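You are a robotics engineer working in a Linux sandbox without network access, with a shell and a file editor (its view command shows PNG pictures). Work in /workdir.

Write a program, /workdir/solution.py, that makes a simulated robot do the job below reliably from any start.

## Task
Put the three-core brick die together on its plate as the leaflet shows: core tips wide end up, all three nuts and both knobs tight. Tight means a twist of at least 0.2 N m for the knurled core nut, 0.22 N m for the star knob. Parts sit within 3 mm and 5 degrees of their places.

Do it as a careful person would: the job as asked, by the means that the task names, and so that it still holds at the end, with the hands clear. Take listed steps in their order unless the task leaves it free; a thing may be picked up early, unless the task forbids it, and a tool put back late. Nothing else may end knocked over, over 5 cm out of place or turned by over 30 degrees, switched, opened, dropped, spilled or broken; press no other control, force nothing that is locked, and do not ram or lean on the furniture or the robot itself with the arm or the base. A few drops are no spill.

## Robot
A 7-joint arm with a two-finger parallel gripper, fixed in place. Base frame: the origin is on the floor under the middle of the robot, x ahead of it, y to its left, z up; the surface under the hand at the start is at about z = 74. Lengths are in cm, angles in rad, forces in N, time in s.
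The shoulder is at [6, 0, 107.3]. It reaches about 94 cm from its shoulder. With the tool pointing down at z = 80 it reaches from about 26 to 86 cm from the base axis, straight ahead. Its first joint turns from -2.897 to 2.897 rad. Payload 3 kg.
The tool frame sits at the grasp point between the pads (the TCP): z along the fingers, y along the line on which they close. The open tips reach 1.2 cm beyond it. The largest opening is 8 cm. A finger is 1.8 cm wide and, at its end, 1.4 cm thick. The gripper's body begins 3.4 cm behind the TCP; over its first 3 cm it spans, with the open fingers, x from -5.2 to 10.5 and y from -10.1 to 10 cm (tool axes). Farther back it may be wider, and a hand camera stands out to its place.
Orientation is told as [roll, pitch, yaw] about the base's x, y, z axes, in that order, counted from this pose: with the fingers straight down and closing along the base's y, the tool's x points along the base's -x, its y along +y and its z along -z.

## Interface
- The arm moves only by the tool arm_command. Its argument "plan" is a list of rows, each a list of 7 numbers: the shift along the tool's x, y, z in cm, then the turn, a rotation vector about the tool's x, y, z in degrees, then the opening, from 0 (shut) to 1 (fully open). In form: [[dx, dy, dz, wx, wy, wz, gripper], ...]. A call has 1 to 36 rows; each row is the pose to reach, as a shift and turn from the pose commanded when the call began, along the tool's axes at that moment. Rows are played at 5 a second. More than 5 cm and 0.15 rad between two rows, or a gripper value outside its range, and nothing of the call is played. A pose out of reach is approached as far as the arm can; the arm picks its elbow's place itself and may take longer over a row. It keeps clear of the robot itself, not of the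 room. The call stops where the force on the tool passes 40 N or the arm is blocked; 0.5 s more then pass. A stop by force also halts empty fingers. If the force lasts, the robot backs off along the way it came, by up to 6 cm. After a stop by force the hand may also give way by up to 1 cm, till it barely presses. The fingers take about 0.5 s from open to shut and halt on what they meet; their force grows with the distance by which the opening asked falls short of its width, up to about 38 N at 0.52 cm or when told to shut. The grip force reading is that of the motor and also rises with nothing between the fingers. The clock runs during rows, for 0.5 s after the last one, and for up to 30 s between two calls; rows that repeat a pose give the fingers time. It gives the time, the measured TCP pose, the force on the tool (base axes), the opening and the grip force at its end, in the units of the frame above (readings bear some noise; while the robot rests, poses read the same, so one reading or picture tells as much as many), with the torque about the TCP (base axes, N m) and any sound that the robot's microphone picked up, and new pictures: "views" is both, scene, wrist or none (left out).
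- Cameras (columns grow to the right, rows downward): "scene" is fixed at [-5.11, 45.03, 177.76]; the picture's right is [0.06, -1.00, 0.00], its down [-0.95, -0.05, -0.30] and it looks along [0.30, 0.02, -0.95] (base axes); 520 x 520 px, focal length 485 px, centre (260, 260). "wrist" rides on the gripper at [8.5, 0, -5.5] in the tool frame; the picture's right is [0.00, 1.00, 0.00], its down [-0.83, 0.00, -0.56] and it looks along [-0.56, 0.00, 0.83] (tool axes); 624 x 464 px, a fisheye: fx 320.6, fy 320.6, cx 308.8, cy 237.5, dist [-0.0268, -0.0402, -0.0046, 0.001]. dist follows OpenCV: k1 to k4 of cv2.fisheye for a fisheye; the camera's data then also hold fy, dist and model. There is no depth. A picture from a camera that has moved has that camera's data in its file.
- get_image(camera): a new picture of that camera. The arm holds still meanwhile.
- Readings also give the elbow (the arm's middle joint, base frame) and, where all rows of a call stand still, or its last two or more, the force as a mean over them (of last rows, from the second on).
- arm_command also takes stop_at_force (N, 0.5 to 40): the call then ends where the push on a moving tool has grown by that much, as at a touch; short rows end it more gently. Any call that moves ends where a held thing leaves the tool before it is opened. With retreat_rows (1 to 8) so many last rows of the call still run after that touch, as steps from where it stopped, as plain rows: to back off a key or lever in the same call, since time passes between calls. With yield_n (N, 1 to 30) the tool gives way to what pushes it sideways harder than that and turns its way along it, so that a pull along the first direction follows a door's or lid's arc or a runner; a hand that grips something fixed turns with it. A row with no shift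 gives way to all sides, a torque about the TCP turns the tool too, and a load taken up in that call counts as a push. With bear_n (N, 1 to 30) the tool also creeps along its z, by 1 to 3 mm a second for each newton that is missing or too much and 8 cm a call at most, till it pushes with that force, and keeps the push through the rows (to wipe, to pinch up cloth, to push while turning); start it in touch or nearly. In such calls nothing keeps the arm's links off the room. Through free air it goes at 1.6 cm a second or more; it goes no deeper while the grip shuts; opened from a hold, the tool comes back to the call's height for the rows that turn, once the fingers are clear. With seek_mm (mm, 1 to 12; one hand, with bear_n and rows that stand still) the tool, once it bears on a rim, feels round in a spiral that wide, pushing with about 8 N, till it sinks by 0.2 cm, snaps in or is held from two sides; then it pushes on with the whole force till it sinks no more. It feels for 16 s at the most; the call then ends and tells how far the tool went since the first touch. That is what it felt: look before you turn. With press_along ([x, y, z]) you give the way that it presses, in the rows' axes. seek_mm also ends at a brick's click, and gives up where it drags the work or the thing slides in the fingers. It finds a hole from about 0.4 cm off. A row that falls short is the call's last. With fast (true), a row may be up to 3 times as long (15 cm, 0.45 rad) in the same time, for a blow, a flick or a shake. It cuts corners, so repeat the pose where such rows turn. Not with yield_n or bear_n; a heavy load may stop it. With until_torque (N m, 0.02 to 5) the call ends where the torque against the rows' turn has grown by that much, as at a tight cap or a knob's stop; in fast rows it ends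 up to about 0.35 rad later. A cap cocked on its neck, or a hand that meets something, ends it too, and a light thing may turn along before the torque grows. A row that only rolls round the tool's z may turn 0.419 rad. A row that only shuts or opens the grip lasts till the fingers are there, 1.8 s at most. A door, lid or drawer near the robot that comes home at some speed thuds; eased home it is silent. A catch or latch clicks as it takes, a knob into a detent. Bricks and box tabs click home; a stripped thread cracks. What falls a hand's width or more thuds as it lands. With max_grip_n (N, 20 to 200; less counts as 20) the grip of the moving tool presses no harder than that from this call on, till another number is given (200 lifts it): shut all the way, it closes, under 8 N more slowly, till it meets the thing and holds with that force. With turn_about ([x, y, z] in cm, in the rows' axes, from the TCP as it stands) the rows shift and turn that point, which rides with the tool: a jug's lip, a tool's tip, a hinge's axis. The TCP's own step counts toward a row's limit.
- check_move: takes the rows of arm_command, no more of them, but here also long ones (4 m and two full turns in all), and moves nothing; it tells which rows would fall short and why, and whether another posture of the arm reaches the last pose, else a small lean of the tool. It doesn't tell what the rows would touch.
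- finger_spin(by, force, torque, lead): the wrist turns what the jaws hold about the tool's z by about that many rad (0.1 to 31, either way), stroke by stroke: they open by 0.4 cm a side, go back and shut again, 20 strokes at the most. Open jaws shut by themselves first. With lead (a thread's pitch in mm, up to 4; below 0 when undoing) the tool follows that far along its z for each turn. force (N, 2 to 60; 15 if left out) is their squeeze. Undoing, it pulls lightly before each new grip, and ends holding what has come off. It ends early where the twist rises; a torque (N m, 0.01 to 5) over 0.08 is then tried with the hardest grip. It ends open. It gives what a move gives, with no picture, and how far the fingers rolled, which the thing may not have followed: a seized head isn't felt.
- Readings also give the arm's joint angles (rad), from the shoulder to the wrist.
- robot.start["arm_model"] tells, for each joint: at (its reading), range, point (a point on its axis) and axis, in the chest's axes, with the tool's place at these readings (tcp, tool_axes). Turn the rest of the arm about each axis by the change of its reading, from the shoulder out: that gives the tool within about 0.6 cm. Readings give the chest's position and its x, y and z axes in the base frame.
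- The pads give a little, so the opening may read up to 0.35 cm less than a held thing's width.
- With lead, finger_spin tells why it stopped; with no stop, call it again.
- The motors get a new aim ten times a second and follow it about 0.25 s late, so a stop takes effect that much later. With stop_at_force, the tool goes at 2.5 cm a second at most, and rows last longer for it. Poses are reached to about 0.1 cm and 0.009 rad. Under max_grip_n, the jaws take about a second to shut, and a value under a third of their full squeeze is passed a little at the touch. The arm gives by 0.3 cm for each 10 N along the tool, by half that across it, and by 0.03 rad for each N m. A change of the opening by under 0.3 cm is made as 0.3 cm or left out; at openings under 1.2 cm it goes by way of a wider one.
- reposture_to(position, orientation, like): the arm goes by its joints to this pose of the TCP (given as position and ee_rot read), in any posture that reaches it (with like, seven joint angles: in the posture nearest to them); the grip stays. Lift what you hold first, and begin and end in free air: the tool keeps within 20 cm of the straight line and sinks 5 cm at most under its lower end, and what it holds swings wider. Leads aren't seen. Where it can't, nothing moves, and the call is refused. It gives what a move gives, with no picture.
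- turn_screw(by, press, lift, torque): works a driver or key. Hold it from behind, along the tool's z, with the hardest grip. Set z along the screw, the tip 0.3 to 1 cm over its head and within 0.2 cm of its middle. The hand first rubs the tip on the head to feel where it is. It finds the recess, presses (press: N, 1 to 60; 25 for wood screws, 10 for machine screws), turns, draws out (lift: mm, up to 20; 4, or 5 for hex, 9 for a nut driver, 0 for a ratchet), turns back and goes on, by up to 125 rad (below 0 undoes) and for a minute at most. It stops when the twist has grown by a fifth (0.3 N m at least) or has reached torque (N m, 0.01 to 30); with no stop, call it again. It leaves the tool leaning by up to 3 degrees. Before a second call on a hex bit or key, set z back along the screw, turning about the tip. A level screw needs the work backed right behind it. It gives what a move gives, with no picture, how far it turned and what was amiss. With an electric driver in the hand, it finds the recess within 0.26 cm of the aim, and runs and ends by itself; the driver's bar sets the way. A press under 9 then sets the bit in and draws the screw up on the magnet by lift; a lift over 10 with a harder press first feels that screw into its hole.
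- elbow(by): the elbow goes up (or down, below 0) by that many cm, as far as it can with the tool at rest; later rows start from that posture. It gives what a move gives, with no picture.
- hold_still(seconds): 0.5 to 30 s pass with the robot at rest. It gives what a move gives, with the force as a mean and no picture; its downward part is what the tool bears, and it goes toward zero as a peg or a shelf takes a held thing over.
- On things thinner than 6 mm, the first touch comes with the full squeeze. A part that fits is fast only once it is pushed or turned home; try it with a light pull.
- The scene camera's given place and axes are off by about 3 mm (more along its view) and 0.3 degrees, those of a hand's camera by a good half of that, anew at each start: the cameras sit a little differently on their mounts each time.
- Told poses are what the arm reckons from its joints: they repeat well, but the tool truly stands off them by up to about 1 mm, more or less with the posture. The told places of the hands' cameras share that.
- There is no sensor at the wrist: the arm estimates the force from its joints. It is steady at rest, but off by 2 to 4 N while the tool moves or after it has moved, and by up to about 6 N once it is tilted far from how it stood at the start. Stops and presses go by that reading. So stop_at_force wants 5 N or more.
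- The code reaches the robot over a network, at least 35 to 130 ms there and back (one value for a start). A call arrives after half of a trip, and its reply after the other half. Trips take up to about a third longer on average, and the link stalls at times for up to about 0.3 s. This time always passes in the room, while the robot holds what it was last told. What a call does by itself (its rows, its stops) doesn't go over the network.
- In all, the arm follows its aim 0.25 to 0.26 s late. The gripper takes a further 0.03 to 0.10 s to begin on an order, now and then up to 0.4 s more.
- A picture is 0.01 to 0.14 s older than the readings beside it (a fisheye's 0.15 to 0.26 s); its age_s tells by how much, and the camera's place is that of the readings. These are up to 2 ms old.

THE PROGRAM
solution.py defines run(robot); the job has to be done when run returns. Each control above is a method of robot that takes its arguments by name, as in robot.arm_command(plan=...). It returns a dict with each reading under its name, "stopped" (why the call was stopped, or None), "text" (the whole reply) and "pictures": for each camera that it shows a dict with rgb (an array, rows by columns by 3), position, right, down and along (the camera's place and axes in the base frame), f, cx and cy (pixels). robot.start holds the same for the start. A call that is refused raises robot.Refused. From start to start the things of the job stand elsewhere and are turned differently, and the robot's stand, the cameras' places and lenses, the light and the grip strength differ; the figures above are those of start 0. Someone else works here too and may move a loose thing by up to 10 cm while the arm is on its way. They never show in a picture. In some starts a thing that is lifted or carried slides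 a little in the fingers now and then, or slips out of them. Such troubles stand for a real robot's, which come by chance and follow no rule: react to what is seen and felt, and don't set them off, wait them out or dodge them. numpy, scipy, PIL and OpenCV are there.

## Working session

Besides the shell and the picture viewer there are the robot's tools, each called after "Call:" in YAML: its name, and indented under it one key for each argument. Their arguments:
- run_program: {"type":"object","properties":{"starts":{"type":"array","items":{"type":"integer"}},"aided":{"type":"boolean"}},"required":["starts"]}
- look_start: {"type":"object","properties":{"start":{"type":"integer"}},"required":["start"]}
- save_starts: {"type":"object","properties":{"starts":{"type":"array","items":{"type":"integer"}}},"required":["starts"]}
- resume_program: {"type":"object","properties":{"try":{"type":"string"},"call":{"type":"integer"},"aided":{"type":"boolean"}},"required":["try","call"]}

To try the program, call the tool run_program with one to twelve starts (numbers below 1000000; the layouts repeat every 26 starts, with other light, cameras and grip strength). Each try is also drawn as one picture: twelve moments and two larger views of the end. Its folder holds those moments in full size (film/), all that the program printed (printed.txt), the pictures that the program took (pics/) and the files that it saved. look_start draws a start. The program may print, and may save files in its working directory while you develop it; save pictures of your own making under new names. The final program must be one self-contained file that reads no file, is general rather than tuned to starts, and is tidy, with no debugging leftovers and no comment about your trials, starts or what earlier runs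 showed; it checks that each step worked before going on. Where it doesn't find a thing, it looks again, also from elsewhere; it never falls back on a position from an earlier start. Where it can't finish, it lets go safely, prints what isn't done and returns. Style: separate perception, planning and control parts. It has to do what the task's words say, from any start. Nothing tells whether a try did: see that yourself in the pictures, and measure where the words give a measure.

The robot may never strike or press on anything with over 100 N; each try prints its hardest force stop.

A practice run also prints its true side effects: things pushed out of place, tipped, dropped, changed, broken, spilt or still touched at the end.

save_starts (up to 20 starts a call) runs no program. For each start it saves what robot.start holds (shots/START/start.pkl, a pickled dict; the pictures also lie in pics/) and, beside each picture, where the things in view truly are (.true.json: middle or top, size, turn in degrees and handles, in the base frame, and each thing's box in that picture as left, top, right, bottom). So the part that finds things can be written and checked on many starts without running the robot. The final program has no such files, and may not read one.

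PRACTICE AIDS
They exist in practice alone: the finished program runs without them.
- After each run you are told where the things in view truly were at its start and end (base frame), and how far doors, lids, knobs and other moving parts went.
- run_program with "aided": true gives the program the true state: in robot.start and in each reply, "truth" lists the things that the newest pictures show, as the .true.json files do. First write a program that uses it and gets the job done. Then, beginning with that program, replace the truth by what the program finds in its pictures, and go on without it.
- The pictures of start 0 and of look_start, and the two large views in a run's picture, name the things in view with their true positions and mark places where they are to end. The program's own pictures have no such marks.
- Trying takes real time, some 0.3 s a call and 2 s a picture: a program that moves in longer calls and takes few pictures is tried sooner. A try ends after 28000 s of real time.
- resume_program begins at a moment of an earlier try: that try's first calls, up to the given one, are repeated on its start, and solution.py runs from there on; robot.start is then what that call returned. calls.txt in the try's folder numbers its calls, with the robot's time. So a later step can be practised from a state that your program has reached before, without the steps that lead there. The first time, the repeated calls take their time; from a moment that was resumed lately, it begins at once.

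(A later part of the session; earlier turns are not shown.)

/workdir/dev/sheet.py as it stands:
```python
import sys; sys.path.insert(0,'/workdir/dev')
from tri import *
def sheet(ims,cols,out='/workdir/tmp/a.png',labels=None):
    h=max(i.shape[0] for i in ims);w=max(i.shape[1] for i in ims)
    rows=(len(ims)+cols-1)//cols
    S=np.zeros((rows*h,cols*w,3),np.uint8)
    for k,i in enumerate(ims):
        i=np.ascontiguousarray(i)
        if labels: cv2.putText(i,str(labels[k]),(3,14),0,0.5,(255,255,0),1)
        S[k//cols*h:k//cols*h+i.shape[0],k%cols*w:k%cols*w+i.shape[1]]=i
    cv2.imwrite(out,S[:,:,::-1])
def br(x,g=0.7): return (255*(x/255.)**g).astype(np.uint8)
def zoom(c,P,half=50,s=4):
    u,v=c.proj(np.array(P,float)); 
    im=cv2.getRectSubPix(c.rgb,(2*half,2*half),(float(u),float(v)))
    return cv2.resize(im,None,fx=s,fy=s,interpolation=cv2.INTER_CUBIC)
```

```bash
cd /workdir; cat src/40_bench.py src/45_plan.py
```

```text
# =============================================================================
# Planning: the leaflet's steps and what stands on the bench
# =============================================================================

@dataclass(eq=False)
class Seat:
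    """A part's place on the plate.

    On its way down the part passes guides that reach guide above the seat, keeps
    aside by dodge until it is past them, and is let go rest above the seat. A
    threaded part is then screwed home until it takes torque.
    """
    kind: Kind
    pose: np.ndarray
    guide: float
    rest: float = 0.0
    dodge: tuple = (0.0, 0.0, 0.0)
    torque: float = 0.0


def leaflet_steps():
    z = PLATE_HEIGHT - NOTCH_DEPTH
    rod_top, stud_top = z + ROD_TOP, PLATE_HEIGHT + STUD_HEIGHT
    seats = [Seat(BRIDGE, flat_pose(0, 0, z), NOTCH_DEPTH)]
    z += BRIDGE.size[2]
    for kind, rest, torque in ((SLEEVE, 0.25, 0), (TIP, 0, 0), (NUT, 0.65, 0.35)):
        seats += [Seat(kind, flat_pose(x, 0, z), rod_top - z, rest, torque=torque)
                  for x in (-CORE_PITCH, 0, CORE_PITCH)]
        z += kind.size[2]
    z, sides = PLATE_HEIGHT, (1, -1)
    seats += [Seat(SHORT_LINER, flat_pose(s * LINER_X, t * WALL_Y, z), STUD_HEIGHT, dodge=(0.2 * s, 0, 0))
              for t in sides for s in sides]
    seats += [Seat(LONG_LINER, flat_pose(s * WALL_X, 0, z, math.pi / 2), CORNER_PIN_HEIGHT) for s in sides]
    z += LONG_LINER.size[2]
    seats += [Seat(CLAMP, flat_pose(0, t * WALL_Y, z), stud_top - z) for t in sides]
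    z += CLAMP.size[2]
    seats += [Seat(KNOB, flat_pose(0, t * WALL_Y, z), stud_top - z, 0.65, torque=0.38) for t in sides]
    return seats


class Bench:
    """The plate with the seats that are filled, the leaflet, and the loose parts last seen."""

    def __init__(self, plate):
        self.plate = plate
        self.leaflet = None
        self.open_seats = leaflet_steps()
        self.filled_seats = []
        self.loose = []
        self.firm_ground = [plate.place[:2]]

    def fill(self, seat):
        self.open_seats.remove(seat)
        self.filled_seats.append(seat)

    def mounted(self, without=None):
        return [(seat.kind.shape, self.plate.pose @ seat.pose)
                for seat in self.filled_seats if seat is not without]

    def fixtures(self):
        return [thing.model for thing in (self.plate, self.leaflet) if thing] + self.mounted()

    def models(self, without=None):
        return self.fixtures() + [thing.model for thing in self.loose if thing is not without]

    def of_kind(self, kind):
        return [thing for thing in self.loose if thing.kind is kind]

    def nearest(self, kind, place, within):
        near = [thing for thing in self.of_kind(kind) if distance(thing.place, place) < within]
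        return min(near, key=lambda thing: distance(thing.place, place), default=None)

    def has_all(self, kinds):
        return all(sum(thing.score > 0.55 for thing in self.of_kind(kind))
                   >= sum(seat.kind is kind for seat in self.open_seats) for kind in kinds)

    def tallest_loose(self):
        """The height that a part may have which has been moved without being seen."""
        return max([seat.kind.size[2] for seat in self.open_seats], default=0)

    def on_table(self, points):
        """Whether the points lie among places where things have been seen to stand."""
        hull = cv2.convexHull(np.array(self.firm_ground, np.float32))
        return all(cv2.pointPolygonTest(hull, (float(x), float(y)), True) > -1 for x, y, _ in points)

    def update(self, view, centre, radius):
        """Replaces what was known about the parts around centre by what the view shows."""
        fixtures = self.fixtures()
        kinds = [kind for kind in PARTS if any(seat.kind is kind for seat in self.open_seats)]
        found = detect(view, kinds, centre, radius, fixtures, self.loose)
        unseen = [old for old in self.loose if distance(old.place, centre) > radius - 1
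                  or share_seen(view, old, self.models(without=old)) < 0.6]
        found = [new for new in found if new.score > 0.65 and share_seen(view, new, fixtures) > 0.6
                 or not any(overlap(new, old) for old in unseen)]
        self.loose = found + [old for old in unseen if not any(overlap(new, old) for new in found)]
        self.firm_ground += [thing.place[:2] for thing in found if thing.score > 0.65]


# =============================================================================
# Planning: reach, clearance, grips and routes
# =============================================================================

SHOULDER = np.array([6.0, 0.0, 107.3])
ARM_SPAN, WRIST_LENGTH, WRIST_OFFSET = 71.9, 20.7, 8.8
NEAREST_REACH = 24.0
WRIST_RANGE = (-1.75, 3.3)
FULL_OPENING = 8.0
HEADROOM = 1.2
LOOK_HEIGHT = 7.0
ROW_STEP, ROW_TURN = 3.0, 0.13


def bearing(place):
    return math.atan2(place[1] - SHOULDER[1], place[0] - SHOULDER[0])


def wrist_turn(tool):
    """The hand's yaw counted from the arm's own direction."""
    middle = sum(WRIST_RANGE) / 2
    return middle + wrap(hand_angles(tool)[0] - bearing(tool[:3, 3]) - middle)


def spare_reach(tool):
    """By how much the arm could still stretch at this pose; negative where it is out of reach."""
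    if not WRIST_RANGE[0] < wrist_turn(tool) < WRIST_RANGE[1]:
        return -1.0
    axis = tool[:3, 2]
    inward = SHOULDER - (tool[:3, 3] - WRIST_LENGTH * axis)
    wrist = inward - WRIST_OFFSET * unit(inward - (inward @ axis) * axis)
    return min(ARM_SPAN - np.linalg.norm(wrist), distance(tool[:3, 3], SHOULDER) - NEAREST_REACH + 3)


def within_reach(place, farthest):
    """The nearest place that is neither too close to the arm's foot nor beyond farthest."""
    radius = np.clip(distance(place, SHOULDER), NEAREST_REACH + 4, farthest)
    return np.r_[(SHOULDER + radius * heading(bearing(place)))[:2], place[2]]


class Relief:
    """The height of whatever stands on the table, each thing grown sideways by a margin."""
    CELL, HALF = 0.2, 110.0

    def __init__(self, models, margin, floor=TABLE_Z):
        side = int(2 * self.HALF / self.CELL)
        self.heights = np.full((side, side), floor, np.float32)
        hulls = [apply(place, hull) for shape, place in models for hull in shape.hulls]
        for hull in sorted(hulls, key=lambda hull: hull[:, 2].max()):
            cv2.fillConvexPoly(self.heights, cv2.convexHull(self.cells(hull)), max(floor, hull[:, 2].max()))
        disc = cv2.getStructuringElement(cv2.MORPH_ELLIPSE, (2 * round(margin / self.CELL) + 1,) * 2)
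        self.heights = cv2.dilate(self.heights, disc)

    def cells(self, points):
        cells = np.round((points[:, :2] + self.HALF) / self.CELL)
        return cells.clip(0, len(self.heights) - 1).astype(np.int32)

    def clearance(self, points):
        columns, rows = self.cells(points).T
        return float((points[:, 2] - self.heights[rows, columns]).min())


def block_surface(low, high, step):
    axes = [np.linspace(a, b, 2 + int((b - a) / step)) for a, b in zip(low, high)]
    points = np.array(np.meshgrid(*axes)).reshape(3, -1).T
    return points[((points == low) | (points == high)).any(axis=1)]


HAND_BODY = np.vstack([block_surface(low, high, step) for low, high, step in (
    ((-1.9, -10.1, -5.4), (1.9, 10.1, -3.4), 0.7), ((-3.0, -10.4, -11), (3.0, 10.4, -5.4), 1.5),
    ((-5.3, -1.9, -9), (0, 1.9, -4.5), 0.7), ((0, -2, -9), (7.5, 2, -5.3), 0.7),
    ((7.5, -2, -9), (10.6, 2, -4.7), 0.7), ((-6, -6, -26), (6, 6, -11), 3.0))])


def hand_points(opening):
    return np.vstack([HAND_BODY] + [block_surface(*block, 0.5) for block in finger_blocks(opening)])


def part_points(kind):
    length, width, height = kind.size
    return block_surface((-length / 2, -width / 2, 0), (length / 2, width / 2, height), 0.8)


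@dataclass
class Grip:
    """A way to take a part; only a direct one, upright and at its middle, serves to mount it."""
    thing: Thing
    tool: np.ndarray
    opening: float
    direct: bool
    cost: float


@dataclass
class Push:
    """A way to slide a part over the table with the finger tips, from tool to end."""
    thing: Thing
    tool: np.ndarray
    end: np.ndarray
    opening: float


def grip_poses(thing):
    """Tool poses that would grip the part, how awkward each is, and whether it is direct."""
    kind, yaw = thing.kind, yaw_of(thing.pose)
    leans, rolls, slides = (0, 0.15, -0.15, 0.3, -0.3, 0.45, 0.6), (0,), (0,)
    if kind.round:
        yaws = bearing(thing.place) + np.arange(-6, 13) * math.pi / 12
    elif kind is BRIDGE:
        yaws = (yaw - math.pi / 2, yaw + math.pi / 2)
    else:
        yaws = (yaw, yaw + math.pi)
        slides = (0, 2.5, -2.5, 4.5, -4.5)
        rolls = (0, 0.2, -0.2, 0.35, -0.35, 0.45, -0.45) if kind.size[2] > 2.5 else (0,)
    for yaw, lean, roll, slide in product(yaws, leans, rolls, slides):
        tool = hand_pose(apply(thing.pose, (slide, 0, kind.grip_z)), yaw, lean, roll)
        direct = not lean and not roll and abs(slide) <= (0 if kind is CLAMP else 2.5)
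        yield tool, 4 * abs(lean) + 8 * abs(roll) + 0.5 * abs(slide) + 3 * (not direct), direct


def plan_grips(bench, thing, hand_yaw, without=None):
    """The grips on a part that the arm can reach and that touch nothing else, best first."""
    others = bench.models(without=without or thing)
    snug, roomy = (Relief(others, margin, floor=0) for margin in (0.25, 0.9))
    grips = []
    for gap in (2.2, 1.0):
        opening = thing.kind.grip_width + gap
        hand = hand_points(opening)
        for tool, cost, direct in grip_poses(thing):
            spare = spare_reach(tool)
            if spare < 0.3:
                continue
            points = apply(tool, hand)
            lift = max(0.0, TABLE_Z + 0.2 - points[:, 2].min())
            points[:, 2] += lift
            if lift > 0.45 or snug.clearance(points) < 0.3:
                continue
            look_eye = apply(raised(tool, LOOK_HEIGHT), CAMERA_MOUNT[:3, 3])
            cost += 1.0 * (roomy.clearance(points) < 0.6) + 0.5 * (gap < 2)
            cost += max(0, 1.5 - spare) + 0.15 * abs(wrist_turn(tool))
            cost += 0.4 * abs(wrap(hand_angles(tool)[0] - hand_yaw))
            cost += 1.5 * (snug.clearance(np.linspace(apply(thing.pose, (0, 0, 0.5)), look_eye, 40)) < 0)
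            grips.append(Grip(thing, raised(tool, lift), opening, direct, cost))
    return sorted(grips, key=lambda grip: grip.cost)


def plan_push(bench, thing, direct):
    """The shortest push that brings a cramped part to where it can be gripped, directly if so asked."""
    kind, relief = thing.kind, Relief(bench.models(without=thing), 0.25, floor=0)
    part = apply(thing.pose, part_points(kind))
    sides = 12 if kind.round else 4
    for length, side, back, lean in product((3, 6, 10), range(sides), (0, math.pi), (0, 0.2, -0.2)):
        yaw = yaw_of(thing.pose) + 2 * math.pi * side / sides
        broadside = not kind.round and side % 2
        opening = 6.0 if broadside else 0.4 * kind.size[1] * kind.round
        behind = kind.size[1 if broadside else 0] / 2 + 1.4
        start = hand_pose(thing.place - behind * heading(yaw) + (0, 0, 1.5 + abs(lean)), yaw + back, lean)
        shifts = np.linspace(0, length + 0.5, 2 * length)[:, None] * heading(yaw)
        end, spot = shifted(start, shifts[-1]), shifted(thing.pose, length * heading(yaw))
        if min(spare_reach(start), spare_reach(end)) < 0.3 or not bench.on_table([spot[:3, 3]]):
            continue
        hand = apply(start, hand_points(opening))
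        if all(relief.clearance(hand + shift) > 0.3 for shift in shifts) \
                and all(relief.clearance(part + shift) > -0.1 for shift in shifts[1:]):
            grips = plan_grips(bench, Thing(kind, spot), 0, without=thing)
            if any(grip.direct or not direct for grip in grips):
                return Push(thing, start, end, opening)
    return None


def plan_handling(bench, things, hand_yaw, failed):
    """The best grip on any of these parts, or a push where that serves better; None if there is neither."""
    def cost(grip):
        failures = sum(np.abs(grip.tool - tool).max() < 0.4 for tool in failed)
        return grip.cost + 2 * failures + 0.02 * distance(grip.thing.place, SHOULDER) - grip.thing.score

    def push(direct):
        return next(filter(None, (plan_push(bench, thing, direct) for thing in things)), None)

    grip = min((grip for thing in things for grip in plan_grips(bench, thing, hand_yaw)), key=cost, default=None)
    if grip is None:
        return push(True) or push(False)
    if not grip.direct and grip.thing.kind is CLAMP:
        return push(True) or grip
    return grip


def settle_in_jaws(kind, in_hand):
    """How a part lies once the jaws have shut on it: square to the pads and midway between them."""
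    if kind.round or kind is BRIDGE:
        axis = in_hand[:3, 2]
        wanted = unit(axis * (1, 0, 1))
    else:
        axis = in_hand[:3, 1]
        wanted = unit(axis * (0, 1, 0))
    normal = np.cross(axis, wanted)
    settled = pose(rotation=turn(unit(normal) * math.asin(np.linalg.norm(normal)))) @ in_hand
    settled[1, 3] = 0.0
    return settled


def plan_mounting(bench, seat, in_hand, hand_yaw):
    """The seat's pose on the plate, turned so that the hand holds the part there with ease."""
    spins = np.arange(24) * math.pi / 12 if seat.kind.round else (0, math.pi)
    away = yaw_of(bench.plate.pose) + math.pi / 2

    def cost(place):
        tool = bench.plate.pose @ place @ inverse(in_hand)
        yaw = hand_angles(tool)[0]
        return 10 * (spare_reach(tool) < 0) + abs(wrap(yaw - away)) + 0.3 * abs(wrap(yaw - hand_yaw))

    return min((seat.pose @ flat_pose(0, 0, 0, spin) for spin in spins), key=cost)


def way_in(seat, plate, place, in_hand):
    """Tool poses from above a seat's guides down to where the part is let go."""
    above = np.add(seat.dodge, (0, 0, seat.guide + 0.4))
    offsets = [above, (0, 0, seat.rest - 0.12)]
    if any(seat.dodge):
        offsets[1:1] = [np.add(seat.dodge, (0, 0, POST_HEIGHT - 0.3)), (0, 0, DOWEL_HEIGHT + 0.3)]
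    return [plate @ shifted(place, offset) @ inverse(in_hand) for offset in offsets]


def plan_free_spot(bench, kind, in_hand, tool):
    """The nearest free place on the table where a held part can be put and then gripped directly."""
    held = tool @ in_hand
    relief = Relief(bench.models(), 1.4)
    hand, part = hand_points(kind.grip_width + 1.5), part_points(kind)
    ends = [(s * kind.size[0] / 2, 0, 0) for s in (-1, 1)]
    steps = np.arange(-70, 71, 2.0)
    for dx, dy in sorted(product(steps, steps), key=lambda step: math.hypot(*step)):
        place = held[:3, 3] + (dx, dy, 0)
        swing = wrap(bearing(place) - bearing(held[:3, 3]))
        yaw = hand_angles(tool)[0] + swing + yaw_of(TOOL_DOWN_POSE @ in_hand)
        spot = flat_pose(place[0], place[1], TABLE_Z, yaw)
        put = spot @ inverse(in_hand)
        if not (NEAREST_REACH + 8 < distance(place, SHOULDER) < 77 and spare_reach(put) > 1):
            continue
        if relief.clearance(apply(spot, part)) < -0.01 or relief.clearance(apply(put, hand)) < -0.3:
            continue
        if bench.on_table(apply(spot, ends)):
            if any(grip.direct for grip in plan_grips(bench, Thing(kind, spot), 0)):
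                return spot
    return None


def plan_route(start, start_turn, goal, body, relief):
    """Tool poses that go up, across as low as the relief allows for the body's points, and down."""
    first, last = hand_angles(start), hand_angles(goal)
    first[0] = bearing(start[:3, 3]) + start_turn
    last[0] = bearing(goal[:3, 3]) + wrist_turn(goal)
    span, swing = np.linalg.norm(goal[:3, 3] - start[:3, 3]), np.linalg.norm(last - first)
    count = math.ceil(1.4 * max(span / ROW_STEP, swing / ROW_TURN, 0.5))
    shares = (1 - np.cos(np.linspace(0, math.pi, count + 1))) / 2
    poses = []
    for share in shares:
        place = start[:3, 3] + share * (goal[:3, 3] - start[:3, 3])
        place = within_reach(place, math.inf) if 0 < share < 1 else place
        poses.append(hand_pose(place, *(first + share * (last - first))))
    level = np.array([p[2, 3] for p in poses])
    needed = level + [HEADROOM - relief.clearance(apply(p, body)) for p in poses]
    needed = (needed - (span + 10 * swing) * np.abs(shares[:, None] - shares)).max(axis=1)
    needed = np.minimum(np.maximum.accumulate(needed), np.maximum.accumulate(needed[::-1])[::-1])
    poses = [raised(p, lift) for p, lift in zip(poses, (needed - level).clip(0))]
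    return [poses[0], *poses, poses[-1], goal]
```

```bash
cd /workdir; cat src/50_arm.py src/60_job.py; cat dev/devtail.py dev/dbg.py
```

```text
# =============================================================================
# Control: the arm
# =============================================================================

AIM_SLACK = np.array([0.06, 0.06, 0.06, 0.005, 0.005, 0.005])
ROWS_PER_CALL = 36
THREAD_PITCH_MM = 1.25


class Setback(Exception):
    """A step went wrong in a way that a fresh look and another try may mend."""


class Slipped(Setback):
    """The part is no longer between the fingers."""


class Stuck(Exception):
    """The job cannot go on."""


class Arm:
    """Moves the tool to poses in the base frame, and notices when a held part is lost."""

    def __init__(self, robot):
        self.robot = robot
        self.opening = FULL_OPENING
        self.held_width = None
        self.mount_error = np.zeros(6)
        self.read(robot.start)

    def read(self, reply, aim=None):
        """Takes in a reply; the commanded pose is taken to be aim, as far as the reading allows."""
        rotation = Rotation.from_euler("xyz", reply["ee_rot"]).as_matrix()
        self.tool = pose(reply["position"], rotation @ TOOL_DOWN)
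        self.width = reply["gripper_width"]
        self.last_joint = reply["joint angles"][-1]
        self.aim = self.tool
        if aim is not None and not reply["stopped"]:
            gap = to_twist(inverse(self.tool) @ aim)
            self.aim = self.tool @ from_twist(gap.clip(-AIM_SLACK, AIM_SLACK))
        self.reply = reply  #dev
        if reply["stopped"]: note('      stopped:', reply["stopped"][:110], reply['position'], reply['ft_force'], self.width)  #dev
        if self.held_width and self.width < 0.5 * self.held_width:
            self.held_width = None
            raise Slipped("the part slipped out of the fingers")
        return reply

    @property
    def yaw(self):
        return hand_angles(self.tool)[0]

    @property
    def wrist_turn(self):
        return wrap(wrist_turn(self.tool) + self.last_joint) - self.last_joint

    def play(self, poses, **options):
        twists = [to_twist(inverse(self.aim) @ p) for p in poses]
        share = self.opening / FULL_OPENING
        plan = [[*t[:3].tolist(), *np.degrees(t[3:]).tolist(), float(share)] for t in twists]
        return self.read(self.robot.arm_command(plan=plan, **options), poses[-1])

    def move(self, poses, step=ROW_STEP * 1.5, **options):
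        """Goes through the poses in straight lines; tells whether nothing stopped the arm."""
        rows, last = [], self.aim
        for goal in poses:
            twist = to_twist(inverse(last) @ goal)
            size = max(np.linalg.norm(twist[:3]) / step, np.linalg.norm(twist[3:]) / 0.145)
            count = max(1, math.ceil(size))
            rows += [last @ from_twist(twist * (k + 1) / count) for k in range(count)]
            last = goal
        while rows:
            turns = [np.linalg.norm(to_twist(inverse(self.aim) @ row)[3:]) for row in rows[:ROWS_PER_CALL]]
            count = next((k for k, angle in enumerate(turns) if angle > 2.9), len(turns))
            if self.play(rows[:count], **options)["stopped"]:
                self.play([self.aim] * 2)
                return False
            rows = rows[count:]
        return True

    def miss(self, goal):
        """How far the tool is from a pose, a turn counting by its sweep at 10 cm."""
        gap = to_twist(inverse(self.tool) @ goal)
        return max(np.linalg.norm(gap[:3]), 10 * np.linalg.norm(gap[3:]))

    def rise(self, height):
        return self.move([raised(self.aim, min(height, 1.0)), raised(self.aim, height)], step=2.0)

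    def open(self, opening):
        self.held_width = None
        self.opening = min(opening, FULL_OPENING)
        self.play([self.aim] * 2)

    def shut(self):
        self.opening = 0.0
        self.play([self.aim] * 3)
        self.held_width = self.width

    def spin(self, angle, torque):
        """Screws what is between the jaws; tells whether the torque was reached."""
        self.held_width = None
        lead = math.copysign(THREAD_PITCH_MM, angle)
        reply = self.read(self.robot.finger_spin(by=angle, force=20, torque=torque, lead=lead))
        self.opening = min(self.width, FULL_OPENING)
        note('      spin', reply['time'], reply['fingers rolled'], reply['strokes'], reply['position'], reply['ee_rot'], reply['stopped'])  #dev
        return "torque" in (reply["stopped"] or "")

    def look(self):
        reply = self.play([self.aim] * 2, views="wrist")
        view = View(reply["pictures"]["wrist"], self.width, self.mount_error)
        keep(view, self)  #dev
        return view


# =============================================================================
# Control: the job
# =============================================================================

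SURVEY_Z = 105.0
SURVEY_SPOTS = ((-26, -9), (26, -9), (0, -9), (30, 8), (-30, 8), (0, 8), (46, -6), (-46, -6))
TRIES = 8


class Job:
    """Finds the parts and mounts them one by one, checking each before the next."""

    def __init__(self, robot):
        self.robot = robot
        self.arm = Arm(robot)
        self.bench = None
        self.held = None
        self.in_hand = None

    # Getting about and looking round

    def travel(self, goal):
        """Takes the hand, and what it holds, to a pose over whatever stands in the way."""
        arm, bench = self.arm, self.bench
        body = hand_points(max(arm.opening, arm.width))
        if self.held:
            body = np.vstack([body, apply(self.in_hand, part_points(self.held))])
        if bench:
            relief = Relief(bench.models(), 1.5, TABLE_Z + bench.tallest_loose() - 0.6)
        else:
            relief = Relief([], 0, SURVEY_Z - 3)
        if not arm.move(plan_route(arm.aim, arm.wrist_turn, goal, body, relief)):
            raise Setback("the arm was stopped on its way")
        if arm.miss(goal) > 0.3 and not (arm.move([goal]) and arm.miss(goal) < 0.4):
            raise Setback("the arm fell short")

    def look_from(self, place, yaw, lean=0.0):
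        self.travel(hand_pose(within_reach(place, 72), yaw, lean))
        return self.arm.look()

    def find_plate(self):
        """Looks for the plate around the middle of the scene camera's picture."""
        scene = View(self.robot.start["pictures"]["scene"])
        middle = scene.on_level(scene.centre, TABLE_Z)
        guesses = [thing.place for thing in detect(scene, [PLATE], middle, 35)] + [middle]
        guesses += [SHOULDER + 55 * heading(bearing(middle) + side) for side in (0.5, -0.5, 1, -1)]
        for guess in guesses:
            away = bearing(guess)
            view = self.look_from(np.r_[(guess - 6 * heading(away))[:2], SURVEY_Z], away, 0.25)
            for plate in detect(view, [PLATE], guess, 25):
                note('plate', plate.score, plate.place)  #dev
                behind = plate.pose[:3, 1] @ heading(bearing(plate.place)) > 0
                yaw = yaw_of(plate.pose) + (0 if behind else math.pi)
                return Thing(PLATE, flat_pose(*plate.place[:2], TABLE_Z, yaw))
        raise Stuck("the plate was not found")

    def survey(self):
        """Finds the plate and the leaflet, calibrates the wrist camera, and finds the parts."""
        arm, plate = self.arm, self.find_plate()
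        away = yaw_of(plate.pose) + math.pi / 2
        leaflet = detect_leaflet(self.look_from(apply(plate.pose, (0, 3, SURVEY_Z - TABLE_Z)), away, 0.2), plate)
        self.bench = bench = Bench(plate)
        bench.leaflet = leaflet or Thing(LEAFLET, plate.pose @ flat_pose(0, 18, 0))
        yaws = away + np.array([-1.3, -0.4, 0.6, 1.6])
        views = [self.look_from(plate.place + 3 * heading(yaw) + (0, 0, 17), yaw) for yaw in yaws]
        arm.mount_error, plate.pose = calibrate_mount(views, PLATE.shape, plate.pose)
        note('leaflet', tw(inverse(plate.pose) @ bench.leaflet.pose), 'mount', arm.mount_error, 'plate', to_twist(plate.pose))  #dev
        self.search(PARTS)

    def search(self, kinds):
        """Looks over the table from one spot after another until all parts of these kinds are known."""
        bench = self.bench
        for x, y in SURVEY_SPOTS:
            above = apply(bench.plate.pose, (x, y, 26))
            view = self.look_from(above, yaw_of(bench.plate.pose) + math.pi / 2, 0.2)
            bench.update(view, apply(bench.plate.pose, (x, y + 5, 0)), 27)
            note('  survey', x, y, [len(bench.of_kind(k)) for k in PARTS])  #dev
            if bench.has_all(kinds):
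                return

    def fit_plate(self, view, near):
        """The plate as this view shows it, true to the place near; follows it if it was moved."""
        bench = self.bench
        hiding = bench.mounted() + ([(self.held.shape, view.tool @ self.in_hand)] if self.held else [])
        freedom = np.array([0.15, 0.15, 0.08, 0.002, 0.002, 0.004])
        fit = fit_pose([view], PLATE.shape, bench.plate.pose, freedom, hiding, frame=bench.plate.pose @ near)
        note('      plate %.2f' % fit.support, fit.count, tw(inverse(bench.plate.pose @ near) @ fit.pose @ near))  #dev
        return fit.pose

    # Taking a part and putting it down

    def approach(self, kind, failed):
        """Goes to look at a loose part from close by; gives the grip or push for it, and the view."""
        arm, bench = self.arm, self.bench
        for _ in range(TRIES):
            plan = plan_handling(bench, bench.of_kind(kind), arm.yaw, failed)
            if plan is None:
                self.search([kind])
                plan = plan_handling(bench, bench.of_kind(kind), arm.yaw, failed)
            if plan is None:
                raise Setback(f"no {kind.name} was found that can be gripped")
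            note('  ', type(plan).__name__, plan.thing.place, 'r %.0f' % distance(plan.thing.place, SHOULDER), 'turn %.2f' % wrist_turn(plan.tool), hand_angles(plan.tool)[1:], 'open', plan.opening, 'cost %.1f' % getattr(plan, 'cost', 0))  #dev
            arm.opening = plan.opening
            self.travel(raised(plan.tool, LOOK_HEIGHT))
            view = arm.look()
            bench.update(view, plan.thing.place, 13)
            thing = bench.nearest(kind, plan.thing.place, 1.5)
            note('      seen', thing and (round(thing.score, 2), thing.place - plan.thing.place))  #dev
            plan = plan_handling(bench, [thing], arm.yaw, failed) if thing else None
            if plan and arm.miss(raised(plan.tool, LOOK_HEIGHT)) < 5:
                return plan, view
        raise Setback(f"the {kind.name} was not where it had been seen")

    def lower_fingers(self, plan):
        arm = self.arm
        arm.opening = plan.opening
        arm.move([raised(plan.tool, 5)] * 2, step=1.5)
        if not arm.move([plan.tool], step=0.5, stop_at_force=12) or arm.miss(plan.tool) > 0.5:
            raise Setback(f"the fingers did not get down to the {plan.thing.kind.name}")

    def slide(self, push):
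        self.lower_fingers(push)
        self.arm.move([push.end], step=0.5, stop_at_force=20)
        way = unit(push.end[:3, 3] - push.tool[:3, 3])
        push.thing.pose = shifted(push.thing.pose, self.arm.tool[:3, 3] - push.tool[:3, 3] - 0.5 * way)
        self.arm.move([shifted(self.arm.aim, -0.4 * way)])
        self.arm.rise(LOOK_HEIGHT)

    def take(self, grip, view):
        arm, bench, thing = self.arm, self.bench, grip.thing
        kind = thing.kind
        self.lower_fingers(grip)
        close = arm.look()
        freedom = np.array([0.3, 0.3, 0.1, 0, 0, 0.03 * bool(kind.period)])
        others = bench.models(without=thing)
        fit = fit_pose([view, close], kind.shape, thing.pose, freedom, others, (4, 3, 2, 2))
        still = fit_pose([close], kind.shape, fit.pose, freedom / 10, others, (2,))
        note('      at part %.2f %.2f' % (fit.support, still.support), tw(inverse(close.tool) @ fit.pose @ TOOL_DOWN_POSE))  #dev
        if still.support < 0.3:
            raise Setback(f"the {kind.name} is not between the fingers")
        arm.shut()
        note('      width', arm.width)  #dev
        if not -0.45 < arm.width - kind.grip_width < 0.3:
            arm.open(grip.opening)
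            raise Setback(f"the fingers did not shut on the {kind.name}")
        bench.loose.remove(thing)
        self.held, self.in_hand = kind, settle_in_jaws(kind, inverse(close.tool) @ fit.pose)

    def let_go(self):
        self.arm.open(self.held.grip_width + 1.2)
        self.held = None

    def look_at_held(self):
        view = self.arm.look()
        self.in_hand = inverse(view.tool) @ fit_in_hand(view, self.held, self.in_hand).pose
        return view

    def put_aside(self):
        """Sets the held part down on a free place within easy reach."""
        arm, bench, kind = self.arm, self.bench, self.held
        spot = plan_free_spot(bench, kind, self.in_hand, arm.tool)
        if spot is None:
            raise Stuck(f"there is no free place for the {kind.name}")
        note('   aside', spot[:3, 3])  #dev
        self.travel(raised(spot, 2.5) @ inverse(self.in_hand))
        self.look_at_held()
        arm.move([raised(spot, height) @ inverse(self.in_hand) for height in (2.0, -0.1)], step=0.4, stop_at_force=12)
        self.let_go()
        bench.loose.append(Thing(kind, spot, 1.0))
        arm.rise(LOOK_HEIGHT)

    def fetch(self, kind, failed):
        """Gets a part of this kind into a direct grip, by way of a better place if need be."""
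        for _ in range(4):
            plan, view = self.approach(kind, failed)
            if isinstance(plan, Push):
                self.slide(plan)
                continue
            failed.append(plan.tool)
            self.take(plan, view)
            failed.pop()
            if plan.direct:
                return
            self.put_aside()
        raise Setback(f"the {kind.name} could not be gripped upright")

    # Mounting

    def insert(self, seat):
        """Lowers the held part on to its seat; gives the tool pose at which it rests there."""
        arm, bench = self.arm, self.bench
        place = plan_mounting(bench, seat, self.in_hand, arm.yaw)
        self.travel(raised(way_in(seat, bench.plate.pose, place, self.in_hand)[0], HEADROOM - 0.4))
        for attempt in range(5):
            before = self.in_hand
            view = self.look_at_held()
            plate = self.fit_plate(view, seat.pose)
            spin = yaw_of(inverse(before) @ self.in_hand) if seat.kind.round else 0
            place = place @ flat_pose(0, 0, 0, spin)
            nudge = 0.08 * heading(2.1 * attempt) * (attempt > 1)
            poses = [shifted(p, nudge) for p in way_in(seat, plate, place, self.in_hand)]
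            arm.move([poses[0]] * 2, step=0.5)
            note('      over', tw(inverse(poses[0] @ self.in_hand) @ arm.tool @ self.in_hand))  #dev
            arm.move(poses[1:], step=0.3, stop_at_force=14)
            height = (inverse(plate @ place) @ arm.tool @ self.in_hand)[2, 3]
            note('      down %.2f' % height, arm.reply['ft_force'], arm.reply['torque'], tw(inverse(poses[-1] @ self.in_hand) @ arm.tool @ self.in_hand))  #dev
            if height < seat.rest + 0.18:
                return
            arm.move([raised(arm.aim, seat.guide + HEADROOM - height)], step=0.5)
        raise Setback(f"the {seat.kind.name} did not go on to its seat")

    def tighten(self, seat):
        self.held = None
        for _ in range(3):
            if self.arm.spin(31, seat.torque):
                return
        raise Setback(f"the {seat.kind.name} did not become tight")

    def sits(self, seat, view):
        """Whether the view shows the part down on its seat."""
        bench, kind = self.bench, seat.kind
        plate = self.fit_plate(view, seat.pose)
        others = [(PLATE.shape, plate)] + bench.mounted(without=seat)
        freedom = np.array([0.04, 0.04, 0.3, 0.005, 0.005, 0.2 if kind is KNOB else 0.003])
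        spins = (0, -0.35, 0.35) if kind is KNOB else (0,)
        fits = [fit_pose([view], kind.shape, plate @ seat.pose @ flat_pose(0, 0, 0, spin), freedom, others)
                for spin in spins]
        fit = max(fits, key=lambda fit: fit.support)
        off = to_twist(inverse(plate @ seat.pose) @ fit.pose)
        note('      sits %.2f' % fit.support, fit.count, tw(from_twist(off)))  #dev
        return fit.support > 0.4 and np.abs(off[:3]).max() < 0.2

    def mount(self, seat):
        arm, bench, failed = self.arm, self.bench, []
        for _ in range(TRIES):
            try:
                if not self.held:
                    self.fetch(seat.kind, failed)
                self.insert(seat)
                if seat.torque:
                    self.tighten(seat)
                else:
                    self.let_go()
                bench.fill(seat)
                arm.rise(LOOK_HEIGHT)
                if not self.sits(seat, arm.look()):
                    note('   DOUBT')  #dev
                return
            except Setback as setback:
                print(f"{seat.kind.name}: {setback}")
                if isinstance(setback, Slipped):
                    kind, self.held = self.held, None
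                    place = arm.tool[:3, 3]
                    note('   slipped at', arm.reply['time'], place, 'plate frame', apply(inverse(bench.plate.pose), place))  #dev
                    arm.open(FULL_OPENING)
                    arm.rise(12)
                    bench.update(arm.look(), place, 18)
                else:
                    arm.rise(LOOK_HEIGHT)
        raise Stuck(f"the {seat.kind.name} could not be mounted")

    def work(self):
        self.survey()
        dev_skip(self)  #dev
        for seat in list(self.bench.open_seats):
            note(seat.kind.name, seat.pose[:2, 3], 't', self.arm.reply['time'])  #dev
            self.mount(seat)


def run(robot):
    job = Job(robot)
    try:
        job.work()
    except Stuck as trouble:
        print(f"Not done: {trouble}.")
    job.arm.rise(10)


import pickle
np.set_printoptions(precision=2, suppress=True, linewidth=200)
_LOG, _N = [], [0]
def note(*a):
    line = ' '.join(str(x) for x in a)
    with open('log.txt', 'a') as f: f.write(line + '\n')
    if 'DOUBT' in line or 'slipped at' in line: print(line)
def tw(m):
    return '[' + ' '.join('%.0f' % v for v in to_twist(m) * [100, 100, 100, 1000, 1000, 1000]) + ']'
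def keep(view, arm):
    _N[0] += 1
    pic = dict(arm.reply['pictures']['wrist']); pic['rgb'] = cv2.imencode('.png', pic['rgb'])[1].tobytes()
    pickle.dump({'pic': pic, 'width': arm.width, 'err': arm.mount_error, 'truth': arm.reply.get('truth')}, open('v%03d.pkl' % _N[0], 'wb'))
    note('      (v%03d)' % _N[0])
def dev_skip(job):
    pass
import sys,glob,pickle,json,os
sys.path.insert(0,'/workdir/dev')
from sheet import sheet, br
_src=''.join(open(f).read() for f in sorted(glob.glob('/workdir/src/[0-9]*.py')))
exec(compile(_src,'sol','exec'),globals())
np.set_printoptions(precision=3,suppress=True,linewidth=170)
def ld(f,err=None):
    z=pickle.load(open(f,'rb')); return View(z['reply']['pictures']['wrist'],z['last']['gripper_width'],err)
def overlay(view,matches,s=2,box=None,g=0.7):
    im=cv2.resize(br(view.rgb,g),None,fx=s,fy=s,interpolation=cv2.INTER_CUBIC)
    for e in matches:
        if e.view is not view: continue
        for k,p in enumerate(e.pixels):
            ok=e.offsets is None or (abs(e.offsets[k])<1 and e.strength[k]>0.5)
            q=np.round(((p+.5)*s-.5)*16).astype(int)
            cv2.circle(im,tuple(int(v) for v in q),16,(0,255,0) if ok else (255,0,255),-1,cv2.LINE_AA,4)
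    if box is not None:
        x0,y0,x1,y1=[int(max(0,v)*s) for v in box]; im=im[y0:y1,x0:x1]
    return im
def crop(view,matches,P,half=60,s=3,g=0.7):
    u,v=view.project(np.array(P,float)); u=min(max(u,half),view.rgb.shape[1]-half); v=min(max(v,half),view.rgb.shape[0]-half)
    return overlay(view,matches,s,(int(u)-half,int(v)-half,int(u)+half,int(v)+half),g)
def note(*a): print(*a)
def tw(m): return '[' + ' '.join('%.0f' % v for v in to_twist(m) * [100, 100, 100, 1000, 1000, 1000]) + ']'
def lv(d,n):
    z=pickle.load(open(f'/workdir/runs/{d}/v{n:03d}.pkl','rb')); p=z['pic']; p['rgb']=cv2.imdecode(np.frombuffer(p['rgb'],np.uint8),1)
    v=View(p,z['width'],z['err']); v.truth=z['truth']; return v
```

```bash
cd /workdir; cat runs/009_start0/log.txt | cut -c1-190 | grep -v '(v0' | head -190
```

```text
plate 0.8483228286980626 [38.12 52.24 74.18]
leaflet [-804 2089 -1 -0 0 -58] mount [ 0.05 -0.12  0.14  0.   -0.   -0.  ] plate [38.   52.14 74.01  0.   -0.   -0.78]
  survey -26 -9 [1, 0, 0, 0, 3, 2, 1, 0]
  survey 26 -9 [1, 3, 3, 3, 3, 2, 1, 2]
  survey 0 -9 [1, 3, 3, 3, 4, 2, 2, 2]
core bridge [0. 0.] t 52.3
   Grip [29.52 43.11 74.  ] r 49 turn -0.30 [0. 0.] open 3.0 cost 0.1
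      seen (0.81, array([-0.02,  0.01,  0.01]))
      at part 0.78 0.76 [3 -3 459 1 4 -1568]
      width 0.76
      in hand core bridge firm 0.62 [1 1 1 -0 -6 -2] loose 0.68 [4 0 -1 1 -14 -1]
      plate 0.91 408 [-4 0 1 1 0 1]
      over [-6 1 -0 2 0 -1]
      down 0.01 [0.1, -0.5, 0.2] [0.1, 0.05, 0.06] [-2 -5 13 2 0 -1]
      plate 0.88 678 [-0 0 -1 1 -0 0]
      sits 0.79 247 [-3 2 2 2 1 -2]
core sleeve [-7.2  0. ] t 78.5
   Grip [59.15 27.57 74.  ] r 60 turn 0.26 [0. 0.] open 4.0 cost 0.1
      seen (0.77, array([-0.1 , -0.03, -0.  ]))
      at part 0.84 0.79 [5 1 190 2 1 743]
      width 1.71
      in hand core sleeve firm 0.91 [-0 1 0 -0 0 0] loose 0.89 [-5 0 4 1 -0 0]
      plate 0.88 615 [-2 0 0 1 1 -0]
      over [2 -1 -6 1 2 -2]
      down 0.09 [1.6, -0.3, -0.3] [-0.07, 0.15, 0.19] [0 1 -4 1 2 0]
      plate 0.89 622 [-1 -1 0 1 1 -0]
      sits 0.80 31 [-2 0 6 -0 -0 0]
core sleeve [0. 0.] t 107.7
   Grip [70.4 37.7 74. ] r 75 turn 0.26 [0. 0.] open 4.0 cost 0.1
      seen (0.93, array([-0.08, -0.04, -0.  ]))
      at part 0.83 0.79 [4 0 198 1 -3 788]
      width 1.68
      in hand core sleeve firm 0.89 [-2 0 -3 -0 0 0] loose 0.90 [-4 0 -2 1 3 0]
      plate 0.87 579 [0 -2 2 1 -0 0]
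      over [3 2 -2 1 1 -2]
      down 0.06 [0.1, 0.1, 0.7] [0.01, -0.01, 0.1] [1 -1 -7 1 1 -2]
      plate 0.87 693 [-3 -1 2 1 0 0]
      sits 0.70 32 [2 -0 5 0 0 -0]
core sleeve [7.2 0. ] t 136.8
   Grip [58.79 54.16 74.  ] r 76 turn 0.79 [0. 0.] open 4.0 cost 0.4
      seen (0.99, array([-0.17, -0.07, -0.  ]))
      at part 0.96 0.95 [5 1 195 1 2 1588]
      width 1.69
      in hand core sleeve firm 0.93 [-1 0 -1 0 -0 -0] loose 0.93 [-3 0 1 1 -2 0]
      plate 0.85 640 [-0 -0 3 0 1 1]
      over [6 3 4 0 -1 4]
      down 0.06 [0.5, 0.1, 0.9] [-0.04, -0.03, 0.18] [3 3 -7 0 -1 6]
      plate 0.86 650 [1 1 2 1 1 1]
      sits 0.75 31 [-0 1 6 -0 0 -0]
core tip [-7.2  0. ] t 161.7
   Grip [52.73 26.42 73.99] r 54 turn 0.26 [0. 0.] open 5.6 cost 0.0
      seen (1.01, array([-0.  ,  0.03,  0.  ]))
      at part 0.77 0.67 [-1 -2 189 -2 2 775]
      width 3.25
      in hand core tip firm 0.67 [-1 0 -1 -0 -0 -0] loose 0.89 [4 0 -8 0 35 0]
      plate 0.87 584 [-3 -0 1 1 0 -0]
      over [4 -4 1 1 2 -2]
      down 0.10 [-0.1, -2.1, 5.3] [-0.07, 0.13, 0.05] [-3 1 22 -0 5 0]
      plate 0.90 647 [-1 -0 0 1 1 -0]
      sits 0.93 50 [-5 1 5 -0 -1 0]
core tip [0. 0.] t 188.1
   Grip [56.05 37.79 74.  ] r 63 turn 0.52 [0. 0.] open 5.6 cost 0.2
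      seen (1.01, array([-0.01, -0.03,  0.  ]))
      at part 0.87 0.76 [3 -5 187 2 -1 1170]
      width 3.33
      in hand core tip firm 0.63 [-1 0 -1 -1 -2 0] loose 0.86 [-1 0 -7 1 39 0]
      plate 0.88 544 [0 -2 1 1 1 1]
      over [-1 0 -4 2 0 -0]
      stopped: stopped in row 11: the force on the tool changed by as much as was asked; the commanded pose now lies on the r [38.03, 52.19, 81.24] [-0.2, -1.0, -0.5] 3.33
      down 1.51 [0.6, -0.7, -0.4] [-0.01, 0.09, 0.07] [0 4 163 -0 1 -0]
      in hand core tip firm 0.88 [-0 0 -0 0 0 -0] loose 0.91 [0 0 -1 2 -1 -0]
      plate 0.86 536 [-1 -1 1 1 0 0]
      over [-1 -8 -3 -0 1 0]
      down 0.09 [-0.5, -1.3, 4.3] [-0.05, 0.12, 0.21] [2 -6 21 -0 1 0]
      plate 0.86 708 [-2 0 -0 0 0 1]
      sits 1.00 48 [1 0 2 1 1 -0]
core tip [7.2 0. ] t 222.5
   Grip [62.21 44.37 74.  ] r 72 turn 0.26 [0. 0.] open 5.6 cost 0.0
      seen (0.98, array([-0.02, -0.05,  0.  ]))
      at part 0.71 0.57 [1 2 190 -1 4 926]
      width 3.25
      in hand core tip firm 0.61 [-0 0 -1 1 -1 -0] loose 0.82 [-3 0 -6 0 36 0]
      plate 0.85 536 [1 -0 -0 1 1 1]
      over [-1 -1 -2 1 -1 -2]
      stopped: stopped in row 11: the force on the tool changed by as much as was asked; the commanded pose now lies on the r [43.09, 47.04, 81.29] [0.4, 0.0, 0.0] 3.25
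      down 1.54 [0.7, 0.3, -0.3] [-0.13, 0.04, 0.05] [-4 -0 166 1 -1 -2]
      in hand core tip firm 0.79 [-0 -0 0 -0 0 0] loose 0.81 [8 -0 -3 1 -64 -0]
      plate 0.83 541 [-2 -1 -0 1 1 1]
      over [-2 -4 -4 1 -1 -2]
      stopped: stopped in row 11: the force on the tool changed by as much as was asked; the commanded pose now lies on the r [43.11, 47.06, 81.32] [-0.3, -2.1, 1.2] 3.25
      down 1.56 [0.8, -1.3, 0.2] [-0.04, -0.02, 0.01] [1 -0 168 1 -1 -2]
      in hand core tip firm 0.76 [-0 -0 0 -0 0 0] loose 0.78 [-2 -0 1 -1 3 -0]
      plate 0.85 559 [-2 -1 1 1 1 1]
      over [1 -3 -5 1 -0 6]
      down 0.12 [-1.5, -2.2, 5.9] [0.06, -0.09, 0.15] [2 1 24 1 -3 6]
      plate 0.88 648 [-1 -0 2 1 1 1]
      sits 0.96 50 [-3 1 7 -1 -1 -0]
core nut [-7.2  0. ] t 263.1
   Grip [40.77 27.3  74.  ] r 44 turn 0.26 [0. 0.] open 4.9 cost 0.0
      seen (0.82, array([ 0.05,  0.02, -0.  ]))
      at part 0.76 0.80 [4 4 135 -2 -1 931]
      width 2.56
      in hand core nut firm 0.70 [-1 0 -1 -0 0 0] loose 0.70 [-5 0 1 -0 -14 0]
      plate 0.85 540 [-2 -0 0 1 0 -1]
      over [0 -2 -0 -1 -2 -0]
      down 0.79 [0.1, -3.1, 7.1] [0.1, 0.02, 0.08] [-1 1 26 -2 1 -0]
      spin 343.5 17.802 7 [32.94, 57.24, 82.04] [-0.014, 0.009, -1.169] None
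      spin 402.9 15.708 6 [32.97, 57.21, 81.87] [-0.009, 0.018, -1.18] None
      stopped: the twist at the wrist rose to the torque asked for [33.02, 57.09, 81.75] [0.3, -0.6, 0.5] 4.02
      spin 462.8 10.036 6 [33.02, 57.09, 81.75] [0.012, -0.007, 1.311] the twist at the wrist rose to the torque asked for
      plate 0.84 559 [-1 -0 1 1 1 0]
      sits 0.92 59 [5 3 4 -0 1 -0]
core nut [0. 0.] t 465.3
   Grip [58.57 18.33 74.  ] r 56 turn 1.05 [0. 0.] open 4.9 cost 0.2
      seen (0.87, array([-0.02,  0.01,  0.  ]))
      at part 0.75 0.71 [8 -2 132 -2 -2 1388]
      width 2.53
      in hand core nut firm 0.74 [-0 0 0 -0 0 0] loose 0.75 [-7 0 4 0 -14 -0]
      plate 0.87 510 [-3 -1 0 1 -0 0]
      over [-0 4 3 -2 -1 -1]
      down 0.83 [-1.0, -1.8, 6.4] [-0.12, -0.05, 0.08] [3 4 30 -2 -1 -1]
      spin 549.2 17.802 7 [37.99, 51.96, 82.04] [0.005, 0.002, -1.235] None
      spin 608.5 15.708 6 [38.02, 52.03, 81.85] [-0.004, -0.004, -1.246] None
      stopped: the twist at the wrist rose to the torque asked for [37.99, 52.15, 81.8] [0.1, 0.7, 0.7] 3.94
      spin 667.1 10.385 6 [37.99, 52.15, 81.8] [0.0, 0.014, 0.885] the twist at the wrist rose to the torque asked for
      plate 0.89 741 [-0 0 2 1 1 1]
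      sits 0.94 59 [-4 -0 8 0 -1 0]
core nut [7.2 0. ] t 669.4
   Grip [65.44 24.46 74.  ] r 64 turn 0.52 [0. 0.] open 4.9 cost 0.1
      seen (0.84, array([-0.06, -0.  ,  0.  ]))
      at part 0.81 0.83 [4 -2 133 1 1 910]
      width 2.53
      in hand core nut firm 0.70 [-1 0 -1 -0 -0 0] loose 0.71 [-5 0 1 0 -5 0]
      plate 0.83 509 [1 0 0 1 1 0]
      over [3 4 -7 -0 -0 -1]
      down 0.80 [-0.6, -2.7, 7.6] [0.04, 0.06, 0.18] [6 5 27 -0 -0 -1]
      spin 752.2 17.977 7 [43.12, 46.91, 82.02] [-0.011, -0.006, -1.37] None
      spin 811.9 15.708 6 [43.14, 47.03, 81.79] [0.0, 0.003, -1.382] None
      stopped: the twist at the wrist rose to the torque asked for [43.11, 46.99, 81.74] [1.3, -1.3, -0.2] 4.02
      spin 859.9 7.47 5 [43.11, 46.99, 81.74] [0.0, -0.001, 0.557] the twist at the wrist rose to the torque asked for
      plate 0.87 689 [-1 0 1 0 0 0]
      sits 0.98 59 [2 -1 2 1 0 0]
short liner [6.67 6.9 ] t 862.3
   Grip [14.16 64.26 74.  ] r 65 turn 1.10 [0. 0.] open 4.0 cost 1.0
      seen (1.03, array([-0.03,  0.02,  0.01]))
      at part 0.87 0.81 [-4 5 274 -6 -2 -4]
      width 1.78
      in hand short liner firm 0.79 [0 1 1 -2 -2 2] loose 0.81 [-1 1 2 -4 -2 2]
      plate 0.84 361 [0 -3 -2 -0 1 0]
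      over [-3 -3 5 -0 -0 -4]
      down 0.03 [1.3, 0.0, -2.1] [-0.06, 0.19, 0.17] [-1 -7 15 -0 -0 -3]
      plate 0.81 544 [1 -1 1 -1 1 -1]
      sits 0.98 108 [0 5 -1 -2 1 -0]
short liner [-6.67  6.9 ] t 893.2
   Grip [21.07 71.07 74.  ] r 73 turn 1.13 [0. 0.] open 4.0 cost 0.2
      seen (1.03, array([-0.02, -0.07, -0.01]))
      at part 0.84 0.79 [-1 0 267 1 -1 1]
      width 1.78
      in hand short liner firm 0.81 [-2 1 -0 -1 0 0] loose 0.85 [-4 1 2 -3 -2 0]
      plate 0.90 241 [1 1 -1 -1 -0 -0]
      over [-5 -6 -3 0 -1 -3]
      down 0.03 [0.0, -0.3, -0.2] [-0.12, -0.09, 0.01] [3 -1 15 0 -1 -3]
      plate 0.89 308 [2 1 -2 -1 -1 -0]
      sits 1.00 101 [1 2 1 -1 1 -1]
short liner [ 6.67 -6.9 ] t 921.0
   Grip [42.94 65.66 74.  ] r 75 turn 1.51 [0. 0.] open 2.8 cost 3.1
      seen (0.97, array([-0.08, -0.03, -0.01]))
      at part 0.89 0.84 [245 3 269 -5 -0 3]
      width 1.78
      in hand short liner firm 0.82 [-0 1 -0 -0 1 1] loose 0.82 [-0 1 -0 -1 1 1]
      plate 0.84 89 [-3 0 -1 -0 -0 0]
      over [1 3 1 -2 -2 3]
      down -0.02 [0.5, 0.0, -1.3] [0.1, 0.1, 0.12] [1 -3 10 -3 0 3]
      plate 0.85 264 [1 -0 -1 -0 0 1]
      sits 0.93 99 [-3 3 -5 -1 -1 1]
short liner [-6.67 -6.9 ] t 945.9
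   Grip [22.71 82.24 73.99] r 84 turn -0.19 [-0.3  0. ] open 4.0 cost 5.1
      seen (0.98, array([-0.01, -0.07,  0.01]))
      at part 0.73 0.54 [86 3 254 -1 296 4]
      width 1.78
   aside [22.78 74.18 74.  ]
      in hand short liner firm 0.62 [-1 0 0 1 1 -0] loose 0.77 [-9 0 4 2 2 -0]
   Grip [22.78 74.18 74.  ] r 76 turn -0.19 [0. 0.] open 4.0 cost 0.0
      seen (1.06, array([-0.01, -0.1 ,  0.01]))
      at part 0.87 0.77 [-3 -3 266 -2 2 3]
      width 1.78
      in hand short liner firm 0.81 [-1 1 1 -1 1 0] loose 0.85 [-3 1 3 -5 -1 0]
      plate 0.90 121 [-0 -1 -2 1 1 -0]
      over [-6 2 -7 1 4 3]
      down 0.01 [0.4, 1.5, -1.9] [-0.24, -0.12, 0.2] [-0 2 13 -1 2 3]
```

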